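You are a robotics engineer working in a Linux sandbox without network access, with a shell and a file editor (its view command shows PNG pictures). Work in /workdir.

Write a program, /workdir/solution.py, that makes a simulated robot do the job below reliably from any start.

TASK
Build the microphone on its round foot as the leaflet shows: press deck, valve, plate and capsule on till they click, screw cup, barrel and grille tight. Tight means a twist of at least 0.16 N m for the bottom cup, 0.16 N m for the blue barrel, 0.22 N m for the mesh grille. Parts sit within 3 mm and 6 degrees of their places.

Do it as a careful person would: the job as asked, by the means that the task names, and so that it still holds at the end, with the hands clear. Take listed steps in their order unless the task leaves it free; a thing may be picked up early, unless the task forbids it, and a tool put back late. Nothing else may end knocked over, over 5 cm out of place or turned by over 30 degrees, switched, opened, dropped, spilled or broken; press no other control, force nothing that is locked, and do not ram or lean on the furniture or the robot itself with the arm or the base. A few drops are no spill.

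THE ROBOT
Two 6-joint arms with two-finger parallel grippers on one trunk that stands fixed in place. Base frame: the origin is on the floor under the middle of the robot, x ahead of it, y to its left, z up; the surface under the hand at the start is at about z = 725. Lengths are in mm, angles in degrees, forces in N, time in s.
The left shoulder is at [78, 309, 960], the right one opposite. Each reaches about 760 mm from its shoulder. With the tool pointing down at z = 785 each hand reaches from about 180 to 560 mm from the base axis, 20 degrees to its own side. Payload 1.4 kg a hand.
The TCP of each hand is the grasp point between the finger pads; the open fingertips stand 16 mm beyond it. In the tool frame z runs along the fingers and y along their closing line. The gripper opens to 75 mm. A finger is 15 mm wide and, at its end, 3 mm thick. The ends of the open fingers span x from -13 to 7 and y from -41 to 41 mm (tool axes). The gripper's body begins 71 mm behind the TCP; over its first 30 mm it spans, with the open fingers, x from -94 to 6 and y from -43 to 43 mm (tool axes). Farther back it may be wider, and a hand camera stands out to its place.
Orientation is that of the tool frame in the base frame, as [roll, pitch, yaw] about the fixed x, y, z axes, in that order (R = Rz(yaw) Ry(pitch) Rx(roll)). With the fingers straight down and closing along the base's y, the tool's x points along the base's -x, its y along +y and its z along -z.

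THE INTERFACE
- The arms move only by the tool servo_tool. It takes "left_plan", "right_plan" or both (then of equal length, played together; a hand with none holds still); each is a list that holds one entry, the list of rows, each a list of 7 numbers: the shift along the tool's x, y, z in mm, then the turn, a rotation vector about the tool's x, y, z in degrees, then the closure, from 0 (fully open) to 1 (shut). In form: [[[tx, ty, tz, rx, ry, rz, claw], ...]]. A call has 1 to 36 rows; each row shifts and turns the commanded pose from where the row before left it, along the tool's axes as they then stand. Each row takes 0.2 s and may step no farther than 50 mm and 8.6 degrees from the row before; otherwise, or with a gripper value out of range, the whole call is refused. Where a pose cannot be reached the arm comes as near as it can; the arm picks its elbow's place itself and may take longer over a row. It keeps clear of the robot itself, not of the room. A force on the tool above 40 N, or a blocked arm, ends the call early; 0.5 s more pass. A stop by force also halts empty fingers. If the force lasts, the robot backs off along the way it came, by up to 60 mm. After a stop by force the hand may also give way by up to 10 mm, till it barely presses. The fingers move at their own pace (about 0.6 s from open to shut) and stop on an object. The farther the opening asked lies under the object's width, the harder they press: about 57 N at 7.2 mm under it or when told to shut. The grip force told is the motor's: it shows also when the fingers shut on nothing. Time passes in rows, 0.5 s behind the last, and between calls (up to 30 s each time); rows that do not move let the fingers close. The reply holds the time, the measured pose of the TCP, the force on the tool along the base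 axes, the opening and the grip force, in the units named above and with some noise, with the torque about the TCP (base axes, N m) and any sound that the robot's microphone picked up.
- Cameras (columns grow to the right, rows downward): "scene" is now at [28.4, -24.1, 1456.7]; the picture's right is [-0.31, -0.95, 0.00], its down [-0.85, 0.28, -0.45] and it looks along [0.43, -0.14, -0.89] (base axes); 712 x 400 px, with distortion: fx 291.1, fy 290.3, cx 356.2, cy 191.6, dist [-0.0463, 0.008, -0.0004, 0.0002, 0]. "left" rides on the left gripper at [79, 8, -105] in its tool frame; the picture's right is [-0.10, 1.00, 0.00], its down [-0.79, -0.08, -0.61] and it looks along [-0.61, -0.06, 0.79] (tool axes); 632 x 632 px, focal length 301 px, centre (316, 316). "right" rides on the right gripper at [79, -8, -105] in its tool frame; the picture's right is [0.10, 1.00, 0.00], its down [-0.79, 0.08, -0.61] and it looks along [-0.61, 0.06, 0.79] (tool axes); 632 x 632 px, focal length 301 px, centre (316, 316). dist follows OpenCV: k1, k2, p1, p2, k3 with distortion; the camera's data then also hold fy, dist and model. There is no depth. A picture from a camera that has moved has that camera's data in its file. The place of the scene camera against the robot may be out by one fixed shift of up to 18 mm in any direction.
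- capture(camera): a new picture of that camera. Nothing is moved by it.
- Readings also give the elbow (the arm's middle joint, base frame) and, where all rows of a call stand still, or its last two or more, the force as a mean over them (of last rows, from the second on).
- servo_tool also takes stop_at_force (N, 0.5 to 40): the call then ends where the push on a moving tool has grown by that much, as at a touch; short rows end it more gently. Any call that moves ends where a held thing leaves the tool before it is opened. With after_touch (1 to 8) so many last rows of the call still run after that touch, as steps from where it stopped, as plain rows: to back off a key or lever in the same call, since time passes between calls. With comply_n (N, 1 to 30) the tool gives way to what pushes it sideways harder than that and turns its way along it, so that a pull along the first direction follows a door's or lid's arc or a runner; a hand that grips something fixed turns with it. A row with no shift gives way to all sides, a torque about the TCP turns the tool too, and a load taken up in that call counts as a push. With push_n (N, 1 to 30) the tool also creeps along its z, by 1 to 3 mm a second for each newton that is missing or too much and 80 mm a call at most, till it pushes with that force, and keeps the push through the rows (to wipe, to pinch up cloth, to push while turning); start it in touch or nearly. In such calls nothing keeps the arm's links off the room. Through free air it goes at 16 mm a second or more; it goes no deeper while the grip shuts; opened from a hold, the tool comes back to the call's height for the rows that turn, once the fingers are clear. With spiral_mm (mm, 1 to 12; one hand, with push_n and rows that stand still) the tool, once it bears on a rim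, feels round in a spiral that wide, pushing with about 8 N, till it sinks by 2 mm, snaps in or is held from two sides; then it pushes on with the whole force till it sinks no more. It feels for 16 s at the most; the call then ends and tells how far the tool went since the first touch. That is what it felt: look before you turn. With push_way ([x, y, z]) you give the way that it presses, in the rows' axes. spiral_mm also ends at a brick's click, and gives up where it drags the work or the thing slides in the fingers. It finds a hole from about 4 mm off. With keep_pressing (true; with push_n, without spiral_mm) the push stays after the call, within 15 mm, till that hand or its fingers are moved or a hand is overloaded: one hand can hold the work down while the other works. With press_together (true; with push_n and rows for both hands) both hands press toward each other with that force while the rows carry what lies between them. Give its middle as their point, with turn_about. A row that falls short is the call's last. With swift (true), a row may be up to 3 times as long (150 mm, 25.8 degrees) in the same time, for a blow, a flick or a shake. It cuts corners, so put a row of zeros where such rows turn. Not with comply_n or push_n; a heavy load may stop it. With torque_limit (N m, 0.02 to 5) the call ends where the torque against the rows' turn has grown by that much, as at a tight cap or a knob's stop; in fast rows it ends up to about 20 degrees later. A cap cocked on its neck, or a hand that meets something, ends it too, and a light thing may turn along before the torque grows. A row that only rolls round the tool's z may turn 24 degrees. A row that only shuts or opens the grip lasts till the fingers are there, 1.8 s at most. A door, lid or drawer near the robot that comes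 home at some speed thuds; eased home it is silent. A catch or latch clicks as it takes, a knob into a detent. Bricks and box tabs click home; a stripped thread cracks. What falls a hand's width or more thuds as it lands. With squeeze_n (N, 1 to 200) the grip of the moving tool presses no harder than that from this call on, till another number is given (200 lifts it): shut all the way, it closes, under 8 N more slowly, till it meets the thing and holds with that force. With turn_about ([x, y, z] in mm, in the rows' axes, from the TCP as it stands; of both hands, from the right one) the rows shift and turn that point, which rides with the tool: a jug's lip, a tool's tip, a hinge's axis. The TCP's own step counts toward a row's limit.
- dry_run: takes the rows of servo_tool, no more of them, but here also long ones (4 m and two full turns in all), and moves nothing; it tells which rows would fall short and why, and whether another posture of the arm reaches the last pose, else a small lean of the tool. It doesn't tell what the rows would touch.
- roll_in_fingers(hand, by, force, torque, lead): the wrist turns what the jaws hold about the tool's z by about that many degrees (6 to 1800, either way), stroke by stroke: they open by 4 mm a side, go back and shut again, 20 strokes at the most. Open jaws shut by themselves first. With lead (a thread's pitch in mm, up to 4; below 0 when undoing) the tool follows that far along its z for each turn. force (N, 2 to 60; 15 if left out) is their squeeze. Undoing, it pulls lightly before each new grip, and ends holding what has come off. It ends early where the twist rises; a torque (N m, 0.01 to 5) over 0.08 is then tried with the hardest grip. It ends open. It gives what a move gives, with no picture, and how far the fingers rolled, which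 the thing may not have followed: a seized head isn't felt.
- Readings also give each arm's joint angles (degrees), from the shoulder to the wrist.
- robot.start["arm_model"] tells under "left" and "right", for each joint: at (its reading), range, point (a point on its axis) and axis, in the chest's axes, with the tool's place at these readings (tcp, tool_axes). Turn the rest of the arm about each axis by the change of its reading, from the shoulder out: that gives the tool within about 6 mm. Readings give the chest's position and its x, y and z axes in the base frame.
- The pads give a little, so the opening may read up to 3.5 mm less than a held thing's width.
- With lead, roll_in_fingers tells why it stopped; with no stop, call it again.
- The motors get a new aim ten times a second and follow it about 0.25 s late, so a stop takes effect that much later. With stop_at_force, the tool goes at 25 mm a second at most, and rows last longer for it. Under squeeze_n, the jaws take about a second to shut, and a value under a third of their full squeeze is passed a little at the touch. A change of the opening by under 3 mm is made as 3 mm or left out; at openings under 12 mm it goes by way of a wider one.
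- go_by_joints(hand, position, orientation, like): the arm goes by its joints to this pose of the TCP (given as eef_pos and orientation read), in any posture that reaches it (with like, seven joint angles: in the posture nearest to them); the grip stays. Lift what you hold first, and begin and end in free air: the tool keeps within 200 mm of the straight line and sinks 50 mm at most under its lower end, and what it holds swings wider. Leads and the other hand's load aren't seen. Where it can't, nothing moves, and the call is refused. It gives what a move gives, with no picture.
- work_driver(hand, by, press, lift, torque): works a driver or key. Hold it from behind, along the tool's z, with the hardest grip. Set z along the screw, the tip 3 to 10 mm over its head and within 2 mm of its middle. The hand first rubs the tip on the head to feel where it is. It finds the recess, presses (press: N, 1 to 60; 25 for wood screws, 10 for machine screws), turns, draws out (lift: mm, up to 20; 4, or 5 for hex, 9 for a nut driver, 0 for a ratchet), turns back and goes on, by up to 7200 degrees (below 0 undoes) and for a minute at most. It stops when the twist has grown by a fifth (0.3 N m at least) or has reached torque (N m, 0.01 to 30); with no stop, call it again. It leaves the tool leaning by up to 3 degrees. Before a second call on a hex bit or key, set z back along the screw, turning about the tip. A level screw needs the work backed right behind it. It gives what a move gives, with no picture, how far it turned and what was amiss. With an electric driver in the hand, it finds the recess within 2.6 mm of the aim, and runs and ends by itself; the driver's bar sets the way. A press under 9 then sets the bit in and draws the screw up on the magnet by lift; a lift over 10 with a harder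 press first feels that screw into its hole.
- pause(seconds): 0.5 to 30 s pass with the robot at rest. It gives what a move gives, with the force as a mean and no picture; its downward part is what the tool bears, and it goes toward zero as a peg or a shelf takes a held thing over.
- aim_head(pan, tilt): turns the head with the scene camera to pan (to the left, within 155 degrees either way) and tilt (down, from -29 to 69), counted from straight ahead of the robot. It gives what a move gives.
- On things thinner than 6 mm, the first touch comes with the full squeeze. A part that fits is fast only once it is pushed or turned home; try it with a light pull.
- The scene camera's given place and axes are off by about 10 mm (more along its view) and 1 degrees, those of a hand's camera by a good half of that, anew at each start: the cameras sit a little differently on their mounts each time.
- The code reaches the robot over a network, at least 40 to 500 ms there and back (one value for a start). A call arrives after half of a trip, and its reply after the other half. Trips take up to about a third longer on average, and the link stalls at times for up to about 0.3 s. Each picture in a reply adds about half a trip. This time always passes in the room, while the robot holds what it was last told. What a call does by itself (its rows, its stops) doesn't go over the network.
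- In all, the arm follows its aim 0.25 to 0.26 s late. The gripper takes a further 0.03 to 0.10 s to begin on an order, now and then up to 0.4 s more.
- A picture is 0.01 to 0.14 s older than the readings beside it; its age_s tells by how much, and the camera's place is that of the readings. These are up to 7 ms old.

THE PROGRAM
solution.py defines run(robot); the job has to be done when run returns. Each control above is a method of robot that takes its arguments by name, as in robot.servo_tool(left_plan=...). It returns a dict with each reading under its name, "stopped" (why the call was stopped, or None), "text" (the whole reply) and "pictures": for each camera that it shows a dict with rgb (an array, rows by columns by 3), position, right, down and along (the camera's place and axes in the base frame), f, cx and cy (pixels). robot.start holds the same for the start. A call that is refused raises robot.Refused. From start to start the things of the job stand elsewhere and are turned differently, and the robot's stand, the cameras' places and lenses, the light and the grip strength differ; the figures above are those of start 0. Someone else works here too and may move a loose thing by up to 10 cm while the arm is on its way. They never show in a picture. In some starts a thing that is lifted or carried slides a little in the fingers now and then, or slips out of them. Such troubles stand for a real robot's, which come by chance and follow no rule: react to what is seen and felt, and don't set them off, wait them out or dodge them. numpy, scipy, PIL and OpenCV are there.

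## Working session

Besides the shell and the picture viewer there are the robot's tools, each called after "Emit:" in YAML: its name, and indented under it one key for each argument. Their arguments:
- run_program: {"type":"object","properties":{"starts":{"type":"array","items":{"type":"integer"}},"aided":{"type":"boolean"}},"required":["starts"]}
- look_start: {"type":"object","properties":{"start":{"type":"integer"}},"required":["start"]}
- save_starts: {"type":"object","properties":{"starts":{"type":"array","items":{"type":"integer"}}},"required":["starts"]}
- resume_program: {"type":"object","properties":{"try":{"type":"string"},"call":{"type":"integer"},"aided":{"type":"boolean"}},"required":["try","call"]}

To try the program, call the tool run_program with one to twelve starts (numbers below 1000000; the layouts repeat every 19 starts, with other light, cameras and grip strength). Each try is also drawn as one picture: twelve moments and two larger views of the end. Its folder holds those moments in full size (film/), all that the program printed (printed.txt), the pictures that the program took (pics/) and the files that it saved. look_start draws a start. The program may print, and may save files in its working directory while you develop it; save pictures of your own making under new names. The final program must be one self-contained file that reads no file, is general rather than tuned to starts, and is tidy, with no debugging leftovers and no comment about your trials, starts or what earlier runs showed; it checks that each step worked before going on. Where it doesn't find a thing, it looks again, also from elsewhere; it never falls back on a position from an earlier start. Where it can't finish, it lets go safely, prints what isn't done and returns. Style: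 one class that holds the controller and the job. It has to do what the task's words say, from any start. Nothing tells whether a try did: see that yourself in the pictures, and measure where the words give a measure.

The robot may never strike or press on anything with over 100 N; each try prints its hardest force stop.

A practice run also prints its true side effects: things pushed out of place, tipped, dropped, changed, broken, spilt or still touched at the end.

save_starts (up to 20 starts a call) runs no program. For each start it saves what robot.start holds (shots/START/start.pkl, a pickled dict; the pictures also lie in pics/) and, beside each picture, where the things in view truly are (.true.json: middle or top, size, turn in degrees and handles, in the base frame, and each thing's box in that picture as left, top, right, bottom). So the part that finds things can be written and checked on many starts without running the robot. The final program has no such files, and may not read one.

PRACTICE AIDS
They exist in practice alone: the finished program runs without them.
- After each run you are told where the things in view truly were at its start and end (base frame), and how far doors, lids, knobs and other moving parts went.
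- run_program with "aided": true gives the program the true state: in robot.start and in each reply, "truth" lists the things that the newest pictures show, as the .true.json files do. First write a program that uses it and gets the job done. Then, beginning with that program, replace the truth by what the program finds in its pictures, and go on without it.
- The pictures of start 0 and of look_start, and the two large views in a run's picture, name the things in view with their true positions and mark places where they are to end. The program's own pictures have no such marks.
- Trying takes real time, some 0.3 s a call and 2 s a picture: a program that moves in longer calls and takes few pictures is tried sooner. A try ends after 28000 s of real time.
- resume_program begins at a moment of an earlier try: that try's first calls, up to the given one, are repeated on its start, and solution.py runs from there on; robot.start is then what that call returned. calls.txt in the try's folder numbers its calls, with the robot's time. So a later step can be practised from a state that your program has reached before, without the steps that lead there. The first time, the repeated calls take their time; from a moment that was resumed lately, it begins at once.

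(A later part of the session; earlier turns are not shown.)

```bash
cd /workdir; sed -n 331,420p src/p_hand.py; cat src/r_job.py
```

```text
    def tighten(self, hand):
        """Winds the twist up slowly, bearing down so that the foot stays; True if the thread stands it."""
        self.lean_on(hand, 14)
        aim = self.arms[hand].aim
        for roll in np.arange(2, 10):
            self.send(hand, [aim + np.eye(6)[5] * roll], still=2)
            self.twist_done(hand, roll)
            twist = self.reply[hand + "_torque"][2]
            if twist > TWIST or roll >= 5 and twist < TWIST / 3:
                break
        return twist > 0.75 * TWIST

    def stroke_done(self, name, turned):
        pass

    def twist_done(self, hand, roll):
        pass

    def stack(self, name, pose, doubt):
        self.set_thing(name, inv(self.pose("foot")) @ pose, doubt, "foot")

    def release(self, name):
        """Leaves a part on the stack and measures how it sits there."""
        hand = self.things[name].holder
        self.lean_on(hand, 0)
        rest = self.seat(name) @ rise(max(self.offset(name)[2], 0))
        self.stack(name, rest, spread([2.5 if name == "card" else 0.7, 0.7, 2], [1.5, 1.5, 3]))
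        self.let_go(hand, min(75, PARTS[name].width + 12), 25)
        if name not in self.look_at_work(name) and not self.fast:
            self.lose(name, "isn't to be seen in its fit")

    def retake(self, name):
        """Takes a part that is in its fit, but not home, straight from above."""
        picks = self.picks(name, self.pose(name))
        if not picks:
            raise RuntimeError(f"no hand can take the {name}")
        pick = min(picks, key=lambda pick: pick.cost + 2 * abs(pick.slant))
        self.approach(name, pick)
        self.pinch(name, pick)

    def confirm(self, name):
        """Checks that a part is home; one that is fast there has its place for sure."""
        joint = PARTS[name].joint
        seated = length(self.offset(name)) < 2.8 and lean(self.pose(name)[:3, 2]) < 6
        if not {"click": self.fast, "screw": self.fast and seated}.get(joint, seated):
            self.fast = False
            raise RuntimeError(f"the {name} isn't home")
        if joint in ("click", "screw"):
            self.stack(name, self.seat(name), spread(0.15, [0.2, 0.2, 2]))
        self.fitted.append(name)
        self.fast = False

    def mount(self, name):
        """Fits a part, from wherever an earlier try has left it."""
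        part, thing = PARTS[name], self.things[name]
        if not thing.holder:
            self.fetch(name)
        if thing.holder in HANDS:
            self.bring(name)
            self.fast = False
            for rim in part.rims:
                self.enter(name, rim)
        elif not (self.fast or part.top):
            self.retake(name)
        if thing.holder in HANDS:
            if not self.fast:
                self.lower(name)
            if part.joint == "click":
                self.press(thing.holder, name, inv(thing.pose), 26)
            if part.joint == "screw":
                self.screw(name)
            self.release(name)
        if part.top and not self.fast:
            self.press_on_top(name)
        self.confirm(name)

    # ------------------------------------------------------------ the job

    def viewpoints(self, scatter=0):
        """Postures from which the hands' cameras see the whole table between them."""
        points = []
        for hand, side in zip(HANDS, (1, -1)):
            for x, y in SURVEY:
                dx, dy, yaw = self.random.uniform(-scatter, scatter, 3)
                q = inverse(hand, tool_pose(hand, np.add((x + dx, side * y + dy, 890), np.outer([0, 30, 60], UP)), yaw, 15))
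                points += [(hand, posture) for posture in q[self.clearance(hand, q, 75) > 15][:1]]
        return points

    def views_from(self, points):
        """Pictures from those viewpoints that the hands get to."""
        for hand, q in points:
            with suppress(RuntimeError):
                self.travel(hand, q, 75)
                yield self.photograph(hand)

    def survey(self):
        """Finds the board and all things on and before it."""
        for scatter in (0, 35, 50):
            views = list(self.views_from(self.viewpoints(scatter)))
            for hand in HANDS * (not scatter):
                self.find_fingers([view for view in views if view.hand == hand][1::3])
            if "board" in self.things or self.find_board(views):
                for name in LOOKS:
                    if name not in self.things or self.things[name].lost:
                        self.find(name, views, self.spots())
                if not any(self.things[name].lost for name in PARTS):
                    return
        if "board" not in self.things:
            raise RuntimeError("the parts board isn't to be seen")

    def find_on_stack(self, name):
        """Looks whether a part that was lost at the stack is in its fit."""
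        part, last = PARTS[name], self.pose(name)
        if part.on not in self.fitted or length(self.offset(name)[:2]) > 30:
            return False
        seat = self.seat(name)
        self.stack(name, seat @ rise(part.thread), spread([0.7, 0.7, 3], [3, 3, 5]))
        for hand in HANDS:
            self.watch(hand, apply(seat, UP * part.entry), self.arms[OTHER[hand]].q[None])
        if self.look_at_work(name).get(name, 0) < 0.4:
            self.set_thing(name, last, spread(30, 30))
            self.things[name].lost = True
        return not self.things[name].lost

    def locate(self, name):
        """Seeks a lost part from farther and farther away; a place that has misled before is left out at first."""
        last = self.middle(name)
        misled = any(length(last - place) < 25 for place in self.things[name].missed_at)
        self.things[name].missed_at.append(last)
        if self.find_on_stack(name):
            return
        for scatter in (0, 35, 50):
            points, views = self.viewpoints(scatter), []
            points.sort(key=lambda point: length(forward(*point)[:3, 3] - last - [30, 0, 0]))
            for view in self.views_from(points):
                views.append(view)
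                self.observe(view, view.hand)
                if len(views) % 3 == 0 and self.find(name, views, self.spots(last, spared=45 * (misled and not scatter))):
                    return
        raise RuntimeError(f"the {name} isn't to be seen")

    def choose_site(self):
        """A place for the foot that both hands reach, with few parts in the way; gives those parts."""
        sites = np.mgrid[265:311:5, -70:1:10, TABLE_Z:TABLE_Z + 1].reshape(3, -1).T
        sites = sites[apply(inv(self.pose("board")), sites)[:, 0] < -150 - 62 - 18]
        names = list(PARTS)[1:]
        near = np.array([length((sites - self.middle(n))[:, :2]) < WORK_ROOM + self.things[n].radius for n in names])
        k = (near.sum(0) + length(sites[:, :2] - (285, -30)) / 40).argmin()
        self.site = sites[k]
        return [name for name, close in zip(names, near[:, k]) if close]

    def place_foot(self, name):
        """Carries the foot to the site in one sweep: its weight bends the arm so far that a halt counts as blocked."""
        poses, options = frame(p=self.site) @ spin(np.arange(0, 360, 15)), []
        for pick in self.picks(name, self.pose(name))[:40]:
            costs = self.strain(pick.hand, poses @ pick.grasp, 42, (0, 25, 55), (name,)) + pick.cost
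            options.append((costs.min(), pick, poses[costs.argmin()]))
        _, pick, pose = min(options, key=lambda option: option[0])
        hand = pick.hand
        self.travel(OTHER[hand], REST[OTHER[hand]], 75)
        if not self.approach(name, pick):
            raise RuntimeError("the foot has been moved")
        self.pinch(name, pick)
        down = self.joints_for(hand, rise(np.array([30.0, 19, 10, 4, 0, -2, -3, -3])) @ pose @ pick.grasp)
        across = self.route(hand, down[0], self.arms[hand].width)
        self.make_way(hand, np.r_[across, down])
        path = np.r_[[across[0]] * 2, paced(hand, across, 30)[:-1], down]
        self.follow(hand, path, still=2, loads=FOOT_WEIGHT * np.r_[0.35, 0.7, np.ones(len(path) - 5), 0.7, 0.3, 0])
        self.leave(name, pose, doubt=5)
        if length(self.pose(name)[:2, 3] - self.site[:2]) > 20:
            raise RuntimeError("the foot hasn't got to its place")
        self.fitted.append(name)

    def fetch(self, name, just_aside=False):
        """Takes a part so that it can be fitted, putting it down for a new grasp where need be."""
        for _ in range(8):
            pick, place = self.plan(name, just_aside)
            if pick is None:
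                self.make_room(name, just_aside)
            elif self.approach(name, pick):
                self.take(name, pick)
                if place is not None:
                    self.put_down(name, place)
                if place is None or just_aside:
                    return
        raise RuntimeError(f"no hand gets a good hold of the {name}")

    def make_room(self, name, just_aside):
        """Puts a neighbour aside that keeps the hands from a part; where there is none, the part is sought anew."""
        loose = [other for other in PARTS if other not in (name, "foot", "card", *self.fitted) and not self.things[other].lost]
        for other in sorted(loose, key=lambda other: length(self.middle(other) - self.middle(name)))[:3 * (not just_aside)]:
            self.things[other].lost = True
            helps = self.plan(name)[0]
            self.things[other].lost = False
            if helps:
                return self.put_aside(other)
        self.lose(name, "lies where no hand can take it")

    def put_aside(self, name):
        self.fetch(name, just_aside=True)

    def recover(self):
        """Frees the hands after a trouble: a part stays in its fit if it is in, or else goes back where it was."""
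        for hand, arm in self.arms.items():
            name = arm.held
            if name == "foot":
                self.leave(name, frame(p=self.site), doubt=10)
            elif name and self.is_in(name, PARTS[name].entry):
                self.release(name)
            elif name:
                self.lean_on(hand, 0)
                if PARTS[name].on in self.fitted and length(self.offset(name)[:2]) < 15:
                    self.line(hand, self.tool_at_seat(name, PARTS[name].over + HEADROOM))
                self.put_down(name, arm.taken_from)
            elif arm.width < 70 and arm.closure == 1:
                self.let_go(hand, 60, 25)

    def persist(self, step, name):
        """Does a step for a part, and tries it afresh after a trouble."""
        troubles = RuntimeError, ValueError, self.robot.Refused
        for _ in range(6):
            try:
                for needed in ("foot", name):
                    if self.things[needed].lost:
                        self.locate(needed)
                return step(name)
            except troubles as trouble:
                print(f"Trouble: {trouble}.")
                with suppress(*troubles):
                    self.recover()
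        raise RuntimeError(f"the tries with the {name} are used up")

    def withdraw(self):
        """Lowers and lets go of anything that is still held, and takes both hands clear."""
        for hand, arm in self.arms.items():
            with suppress(RuntimeError, ValueError, self.robot.Refused):
                if arm.held:
                    thing = self.things[arm.held]
                    room = self.room_at(apply(self.pose(arm.held), thing.skin), limit=300).min()
                    self.line(hand, rise(-room) @ self.tool(hand), step=8)
                    self.let_go(hand, 75)
                self.travel(hand, REST[hand], 75)

    def build(self):
        try:
            self.survey()
            for name in self.choose_site():
                self.persist(self.put_aside, name)
            self.persist(self.place_foot, "foot")
            for name in list(PARTS)[1:]:
                self.persist(self.mount, name)
            print("The microphone is built.")
        except (RuntimeError, ValueError, self.robot.Refused) as trouble:
            print(f"Not done, as {trouble}: {', '.join(name for name in PARTS if name not in self.fitted)}.")
        self.withdraw()
```

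```bash
cd /workdir; cat src/m_est.py src/m_find.py
```

```text
class MicrophoneBuilder:
    """The controller of both arms, and the job."""

    def __init__(self, robot):
        self.robot = robot
        self.arms = {hand: Record(slot=30 * k, errors=np.zeros((5, 6)), q=np.zeros(6), motors=np.zeros(6), way=np.zeros(6),
                                  closure=0.0, held=None, load=0.0, load_point=(0, 0, 0), blue=np.float32([110, 140, 160]))
                     for k, hand in enumerate(HANDS)}
        self.fitted, self.handled, self.fast, self.pins, self.in_step = [], set(), False, 0, None
        self.random = np.random.default_rng(0)
        self.start_filter()
        self.read(robot.start)
        for arm in self.arms.values():
            arm.aim = arm.motors

    # ------------------------------------------------------------ where the arms and things truly are

    def start_filter(self):
        """Each arm's errors: its base, joint zeros, joint sag, camera mount and what changes with the posture.

        Together they leave the TCP near its reading over the table; the left arm fixes the base frame."""
        sigmas = []
        for free in (0.001, 1):
            sigmas += [25, 25, 15, *(RAD * np.array([0.7, 0.7, free])), 0.6 * free, 0.7, 0.9, 2.8, 2.3, 2.3,
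                       0.001, 0.05, 0.1, 0.3, 0.3, 0.3, 5, 5, 8, *[0.65 * RAD] * 3, *np.sqrt(DRIFT.diagonal())]
        self.things, self.cov = {}, np.diag(np.square(sigmas))
        for hand, sigma in zip(HANDS, ([0.5, 0.5, 3.5], [4.5, 7, 3.5])):
            T = tool_pose(hand, (400, SHOULDERS[hand][1] / 2, 785))
            rows = (adjoint(inv(frame(p=T[:3, 3]))) @ self.tool_rows(hand, inverse(hand, T)))[:3]
            self.correct(rows, np.diag(np.power(sigma, -2.0)), np.zeros(3))

    def read(self, reply):
        self.reply = reply
        self.listen(reply)
        for hand, arm in self.arms.items():
            T = frame(Rotation.from_euler("xyz", reply[hand + "_orientation"], degrees=True).as_matrix(),
                      reply[hand + "_eef_pos"])
            motors = inverse(hand, T, reach=np.inf)
            self.fade_drift(hand, np.exp(-np.abs(motors - arm.motors).max() / 15))
            arm.motors, arm.q = motors, arm.q.clip(motors - BACKLASH, motors + BACKLASH)
            arm.width, arm.force = reply[hand + "_gripper_width"], np.array(reply[hand + "_force"])

    def listen(self, reply):
        """Notes the snap of a part that clicks home, and the pop of one that comes off again."""
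        heard = reply.get("heard", "")
        self.fast = (self.fast or "snap" in heard or "click" in heard) and heard.rfind("pop") <= heard.rfind("snap")

    def fade_drift(self, hand, kept):
        arm = self.arms[hand]
        k = slice(arm.slot + 24, arm.slot + 30)
        arm.errors[4] *= kept
        self.cov[k] *= kept
        self.cov[:, k] *= kept
        self.cov[k, k] += (1 - kept ** 2) * DRIFT

    def base(self, hand):
        return frame(p=SHOULDERS[hand]) @ nudge(self.arms[hand].errors[0]) @ frame(p=-SHOULDERS[hand])

    def bent(self, hand, q):
        """By how much the links stand off the joint readings."""
        arm = self.arms[hand]
        levers = sag_levers(hand, q)
        if arm.load:
            levers = levers + joint_torques(hand, q, arm.load_point, -UP * arm.load) / 1000
        return arm.errors[1] + (SAG + arm.errors[2]) * levers + 0.12 * np.tanh(levers / 0.14) * [0, 0, 0, 1, 1, 1]

    def tool(self, hand, q=None):
        q = self.arms[hand].q if q is None else q
        return self.base(hand) @ forward(hand, q + self.bent(hand, q)) @ nudge(self.arms[hand].errors[4])

    def joints_for(self, hand, T):
        """The joint readings at which the tool truly has the pose T."""
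        errors = self.arms[hand].errors
        q = inverse(hand, inv(self.base(hand)) @ T @ inv(nudge(errors[4])))
        return q - self.bent(hand, q - errors[1])

    def pose(self, name):
        if name in HANDS:
            return self.tool(name)
        thing = self.things[name]
        return self.pose(thing.holder) @ thing.pose if thing.holder else thing.pose

    def middle(self, name):
        return apply(self.pose(name), self.things[name].middle)

    def camera(self, view):
        return self.tool(view.hand, view.q[view.hand]) @ MOUNTS[view.hand] @ nudge(self.arms[view.hand].errors[3])

    def tool_rows(self, hand, q):
        """How the tool's true pose depends on the filter's state."""
        rows, k = np.zeros((6, len(self.cov))), self.arms[hand].slot
        joints = twists(hand, q + self.bent(hand, q)).T * RAD
        rows[:, k:k + 18] = np.hstack([adjoint(frame(p=SHOULDERS[hand])), joints, joints * sag_levers(hand, q)])
        rows[:, k + 24:k + 30] = adjoint(self.tool(hand, q))
        return rows

    def pose_rows(self, name, q):
        """How the pose of a thing or hand depends on the filter's state."""
        if name in HANDS:
            return self.tool_rows(name, q[name])
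        thing = self.things[name]
        rows = self.pose_rows(thing.holder, q) if thing.holder else np.zeros((6, len(self.cov)))
        rows[:, thing.slot:thing.slot + 6] += adjoint(self.pose(name))
        return rows

    def set_thing(self, name, pose, covariance, holder=None):
        """Starts the estimate of a thing afresh, in the frame of what holds it: a hand, the foot or nothing."""
        if name not in self.things:
            self.things[name] = Record(slot=len(self.cov), missed_at=[], **vars(model_of(name)))
            self.cov = np.pad(self.cov, (0, 6))
        thing = self.things[name]
        thing.pose, thing.holder, thing.lost = pose, holder, False
        self.cov[thing.slot:thing.slot + 6] = self.cov[:, thing.slot:thing.slot + 6] = 0
        self.add_doubt(name, covariance)

    def add_doubt(self, name, covariance):
        k = slice(self.things[name].slot, self.things[name].slot + 6)
        counts = np.array([1, 1, 1, 1, 1, name not in ROUND])
        self.cov[k, k] += covariance * np.outer(counts, counts)

    def correct(self, rows, information, pull):
        """A Kalman update, in information form, from a measurement of the rows."""
        shared = self.cov @ rows.T
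        gain = shared @ np.linalg.inv(np.eye(len(rows)) + information @ rows @ shared)
        self.cov -= gain @ information @ shared.T
        self.cov = (self.cov + self.cov.T) / 2
        self.shift_state(gain @ pull)
        return gain @ pull

    def shift_state(self, step):
        for arm in self.arms.values():
            arm.errors += step[arm.slot:arm.slot + 30].reshape(5, 6)
        for thing in self.things.values():
            thing.pose = thing.pose @ nudge(step[thing.slot:thing.slot + 6])

    # ------------------------------------------------------------ looking

    def view_of(self, hand, picture):
        view = make_view(picture["rgb"], picture["f"], np.array([picture["cx"], picture["cy"]]) - 0.5)
        view.hand, view.q = hand, {h: arm.q for h, arm in self.arms.items()}
        view.grippers = {h: gripper(arm.width) for h, arm in self.arms.items()}
        return view

    def photograph(self, hand):
        reply = self.robot.capture(camera=hand)
        self.listen(reply)
        return self.view_of(hand, reply["pictures"][hand])

    def blockers(self, view, name):
        """All that may stand in front of a thing, with poses in the camera's frame."""
        back = inv(self.camera(view))
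        return ([(view.grippers[h], back @ self.tool(h, view.q[h])) for h in HANDS if h != name]
                + [(t.shape, back @ self.pose(n)) for n, t in self.things.items()
                   if n not in (name, "board") and not t.lost])

    def as_seen(self, view, name):
        """A thing's pose in the camera's frame, and how that depends on the filter's state."""
        camera, k = self.camera(view), self.arms[view.hand].slot
        rows = self.pose_rows(name, view.q) - self.pose_rows(view.hand, view.q)
        rows[:, k + 18:k + 24] -= adjoint(camera)
        pose = self.tool(name, view.q[name]) if name in HANDS else self.pose(name)
        return inv(camera) @ pose, adjoint(inv(pose)) @ rows

    def compare(self, view, name, doubt=0):
        """Matches a thing, or the camera's own fingers, near its estimate; None if too little is in view."""
        seen, rows = self.as_seen(view, name)
        shape = view.grippers[name] if name in HANDS else self.things[name].shape
        blockers = self.blockers(view, name)
        points = visible_edges(view, shape, seen, blockers)[0]
        if len(points) < 20:
            return None
        floor = model_doubt(seen, points)
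        prior = rows @ self.cov @ rows.T + floor + doubt
        fit = match(view, shape, seen, prior, blockers)
        return fit and Record(rows=rows, floor=floor, prior=prior, **vars(fit))

    def observe(self, view, name, least=0.3):
        """Learns from a thing's match if that is good, and tells whether it is."""
        fit = self.compare(view, name)
        if not fit or fit.score < (0.6 if name in HANDS else least) or fit.surprise > 25:
            return False
        soften = np.linalg.inv(np.eye(6) + fit.information @ fit.floor)
        self.correct(fit.rows, soften @ fit.information, soften @ (fit.information + np.linalg.inv(fit.prior)) @ fit.x)
        view.found[name] = fit.score
        return True

    def find_fingers(self, views):
        """The first measure of a camera's place on its hand; it is least sure along the view."""
        hand, tries = views[0].hand, []
        mount = self.arms[hand].errors[3]
        for view in views:
            for mount[2] in (-18, -9, 0, 9, 18):
                tries.append((self.compare(view, hand).score, mount[2], view))
        _, mount[2], view = max(tries, key=lambda entry: entry[0])
        self.observe(view, hand)

    def revisit(self, view):
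        """Makes an earlier picture usable: what changes with the posture is unknown for it."""
        self.fade_drift(view.hand, 0)
        return view

    def pixels_of(self, view, points):
        """The pixel indices of points given in the base frame, and whether the camera sees them past its own hand."""
        back = inv(self.camera(view))
        seen, own = apply(back, points), back @ self.tool(view.hand, view.q[view.hand])
        free = in_picture(view, seen)
        free[free] = ~hidden(view.grippers[view.hand], apply(inv(own), seen[free]), inv(own)[:3, 3])
        return pixel_indices(view, project(view, seen)), free

    def rim_offsets(self, view, reach):
        """How far out the blue ends at points of the board's rim, and how that depends on the filter's state."""
        points, directions = SHAPES["board"][0].edges[::4, :3], SHAPES["board"][0].edges[::4, 3:6]
        outward = np.cross(directions, UP)
        outward *= np.sign((outward * points).sum(1))[:, None]
        probes = points[:, None] + np.linspace(-reach, reach, 24)[:, None] * outward[:, None]
        pixels, free = self.pixels_of(view, apply(self.pose("board"), probes))
        offsets = (2 * view.blue[pixels].mean(1) - 1) * reach
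        seen, rows = self.as_seen(view, "board")
        slopes = pixel_slopes(view, seen, points, edge_normals(apply(seen, points), directions @ seen[:3, :3].T))
        gain = (slopes[:, :3] * outward).sum(1)
        k = free.all(1) & (np.abs(gain) > 0.4)
        return offsets[k], slopes[k] / gain[k, None] @ rows

    def find_board(self, views):
        """Finds the blue board, whose rim gives the first calibration of both arms."""
        grid = np.stack(np.meshgrid(np.arange(200, 850, 5), np.arange(-550, 500, 5), TABLE_Z, indexing="ij"), -1)[:, :, 0]
        votes = np.zeros(grid.shape[:2])
        for view in views:
            self.observe(view, view.hand)
            blue = cv2.blur(blueness(view.rgb), (3, 3))
            view.blue = (blue / np.median(np.r_[blue[blue > 0.03], 0.2]) * 4 - 0.5).clip(0, 1)
            pixels, free = self.pixels_of(view, grid)
            votes += (2 * view.blue[pixels] - 1) * free
        fits = cv2.blur(np.tanh(votes), (136, 60), borderType=cv2.BORDER_CONSTANT)
        if fits.max() < 0.4:
            return False
        self.set_thing("board", frame(p=grid.reshape(-1, 3)[fits.argmax()]), spread([15, 15, 0], [0, 0, 1.5]))
        prior, step = self.cov, np.zeros(len(self.cov))
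        for reach in np.repeat([45, 25, 14, 8, 5], 3):
            offsets, rows = map(np.concatenate, zip(*(self.rim_offsets(view, reach) for view in views)))
            weighted = rows.T * (1 - (offsets / reach) ** 2) ** 2 / ((0.3 * reach) ** 2 + offsets ** 2)
            self.shift_state(-step)
            self.cov = prior.copy()
            step = self.correct(np.eye(len(step)), weighted @ rows, weighted @ (offsets + rows @ step))
        return True

    def cover(self, view, shape, pose):
        """Leaves what a shape covers in a view out of searches."""
        seen = inv(self.camera(view)) @ pose
        for body in shape:
            points = apply(seen, body_points(body))
            pixels = project(view, points[points[:, 2] > 10]).clip(-3000, 3000).astype(np.int32)
            if len(pixels) > 2 and not body.clear:
                cv2.fillConvexPoly(view.open, cv2.convexHull(pixels), 0)
                cv2.polylines(view.open, [cv2.convexHull(pixels)], True, 0, 3)

    def prepare(self, view, name):
        """Marks the pixels that may show a thing: they have its colours and show nothing known."""
        view.open = np.pad(np.ones((2 * view.centre - 9).astype(int)[::-1], np.uint8), 5)
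        for hand in HANDS:
            self.cover(view, view.grippers[hand], self.tool(hand, view.q[hand]))
        for other, thing in self.things.items():
            if other not in (name, "board") and thing.holder != name and not thing.lost:
                self.cover(view, thing.shape, self.pose(other))
        rim = apply(inv(self.camera(view)) @ self.pose("board"), SHAPES["board"][0].edges[:, :3] + [[[0, 0, 0]], [[0, 0, -12]]])
        for u, v in project(view, rim[in_picture(view, rim)]).astype(int).tolist():
            cv2.circle(view.open, (u, v), 4, 0, -1)
        pixels, free = self.pixels_of(view, apply(self.pose("board"), np.mgrid[-140:141:20, -330:331:20, 12:13].T))
        arm = self.arms[view.hand]
        if free.sum() > 40:
            arm.blue = np.median(view.rgb[pixels][free], 0).astype(np.float32) + 10
        view.odds = mesh_odds(view) if name == "grille" else colour_odds(view, LOOKS[name][0], arm.blue)

    def at_rest(self, name, states):
        """Resting poses from x, y, heading, tilt, roll and the tip over the board's edge; and which are near that edge."""
        thing, board = model_of(name), self.pose("board")
        x, y, yaw, tilt, roll, tip = states.T
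        local = apply(inv(board), np.c_[x, y, 0 * x])[:, :2]
        beyond = np.abs(local) - [150, 340]
        outward = heading(np.sign(local) * (beyond == beyond.max(1)[:, None])) + heading(board[:3, 0])
        at_edge = np.abs(beyond.max(1)) < thing.radius
        R = (turn("z", outward) @ turn("y", tip.clip(0, 50) * at_edge) @ turn("z", yaw - outward)
             @ turn("x", tilt) @ turn("z", roll * (tilt == 90) * (name == "deck")))
        poses = frame(R, np.c_[x, y, 0 * x] - R @ thing.middle)
        hull = apply(inv(board) @ poses, thing.hull)
        floor = 12 * (1 - (np.abs(hull[..., :2]) - [150, 340]).max(-1) / 2).clip(0, 1)
        return rise((floor - hull[..., 2]).max(1)) @ poses, at_edge

    def likeliest(self, name, views, spots):
        """The resting pose near the spots that fits the views best, found by rounds of random tries."""
        random, thing = self.random, model_of(name)
        tilts = LOOKS[name][1] + LOOKS[name][2] * (name in self.handled)
        for view in views:
            self.prepare(view, name)
        backs = [inv(self.camera(view)) for view in views]
        evidence, count, window = -1, 0.3, (int(0.6 * thing.radius) + 30 * (name == "ring") + 5,) * 2
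        for view, back in zip(views, backs):
            pixels = pixel_indices(view, project(view, apply(back, spots)))
            evidence += np.log(cv2.blur(view.odds * view.open, window)[pixels] + 0.02) * view.open[pixels]
            count += view.open[pixels]
        odds, n = np.exp(2.5 * evidence / count), 6000
        states = np.c_[spots[random.choice(len(spots), n, p=odds / odds.sum()), :2] + random.normal(0, 5, (n, 2)),
                       random.uniform(0, 360, n), random.choice(tilts, n), random.uniform(0, 360, n),
                       random.uniform(-45, 45, n)]
        for stage, size in enumerate((5, 3, 2, 1.5, 1, 0.7, 0)):
            poses, at_edge = self.at_rest(name, states)
            edges, edge_weight, colour, colour_weight = sum(
                template_scores(view, name, back @ poses, 2.5 if stage < 3 else 1) for view, back in zip(views, backs))
            scores = edges / (edge_weight + 0.3) + 0.25 * colour / (colour_weight + 0.3) - 0.015 * at_edge * (states[:, 5] > 0)
            order = np.argsort(-scores)
            if not size:
                pose = poses[order[0]]
                firm = pose[2, 2] > 0.999 and not at_edge[order[0]] and name not in ("valve", "card")
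                doubt = ([2.5, 2.5, 0.4], [0.5, 0.5, 4]) if firm else ([3, 3, 2], 5)
                return Record(pose=pose, doubt=level_spread(pose, thing.middle, *doubt), score=scores[order[0]])
            kinds = np.unique(np.round(states[order, :4] / [14, 14, 90, 30]), axis=0, return_index=True)[1]
            best = states[order[np.sort(kinds)[:100 // 2 ** stage + 3]]]
            tries = random.normal(0, size, (1200 // len(best), *best.shape)) * ([1, 1, 0, 0, 0, 0] + np.array([0, 0, 70, 0, 70, 70]) / thing.radius)
            states = np.r_[best, (best + tries).reshape(-1, 6)]

    def spots(self, around=(0, 0), reach=np.inf, spared=0):
        """Points over the board and the table in front of it, within a reach of a place but not right at it."""
        x, y = self.pose("board")[:2, 3]
        spots = np.mgrid[196:x + 140:6, y - 375:y + 376:6, TABLE_Z + 23:TABLE_Z + 24].reshape(3, -1).T
        spots = spots[shape_distance(SURROUNDINGS[1:], spots, 20) > 12]
        distances = length(spots[:, :2] - around[:2])
        return spots[(distances < reach + distances.min()) & (distances >= spared)]

    def find(self, name, views, spots):
        """Searches the views for a thing; True if the best guess is good enough."""
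        found = self.likeliest(name, views, spots)
        if name in self.fitted:
            found.pose[:3, :3] = self.pose(name)[:3, :3]
        self.set_thing(name, found.pose, found.doubt)
        self.last_score = found.score
        near = sorted(views, key=lambda view: length(self.middle(name) - self.camera(view)[:3, 3]))[:6]
        seen = any([self.observe(self.revisit(view), name) for view in near])
        self.things[name].lost = found.score < (0.15 if seen else 0.25)
        return not self.things[name].lost

    def reconsider(self, view, name):
        """Takes up a pose near by that fits a close view clearly better than the estimate; True if there is one."""
        thing, back, old = self.things[name], inv(self.camera(view)), self.pose(name)
        rival = self.likeliest(name, [view], self.spots(self.middle(name), 125))
        fit = match(view, thing.shape, back @ rival.pose, rival.doubt, self.blockers(view, name))
        self.rival = rival.score, fit and fit.score
        if not fit or rival.score < 0.15 or fit.score < view.found.get(name, 0.23) + 0.07:
            return False
        self.set_thing(name, rival.pose @ nudge(fit.x), rival.doubt)
        self.observe(view, name)
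        self.pins = 0
        return length(apply(self.pose(name) - old, thing.middle)) > 8 or lean(self.pose(name)[:3, 2], old[:3, 2]) > 12

    def check_pins(self, view):
        """Turns the estimate of a lying valve end for end if its pins show at the other end; True if so."""
        thing = self.things["valve"]
        self.pins += pin_evidence(view, inv(self.camera(view)) @ self.pose("valve")) * (thing.pose[2, 2] < 0.7)
        if self.pins >= 0:
            return False
        self.pins, pose = -self.pins, thing.pose @ frame(turn("x", 180), (0, 0, 45.6))
        self.set_thing("valve", pose, level_spread(pose, thing.middle, 2, 3))
        self.observe(view, "valve")
        return True


    def check_guides(self, view):
        """Turns the estimate of the deck to where a view from above shows its guides, if that is clearly elsewhere."""
        seen, blockers, scores = inv(self.camera(view)) @ self.pose("deck"), self.blockers(view, "deck"), []
        for pose in seen @ spin(np.arange(0, 360, 6)):
            points, directions, weights = visible_edges(view, SHAPES["deck"], pose, blockers)
            normals = edge_normals(apply(pose, points), directions @ pose[:3, :3].T)
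            weights = weights * (points[:, 2] > 15.6)
            scores.append(map_scores(view, project(view, apply(pose, points)), normals, 1) @ weights / (weights.sum() + 10))
            if scores[0] > 0.15:
                return
        if max(scores) > max(0.15, 2 * scores[0]):
            self.stack("deck", self.pose("deck") @ spin(6 * np.argmax(scores)), spread([0.7, 0.7, 1], [1.5, 1.5, 3]))
            self.observe(view, "deck")
```

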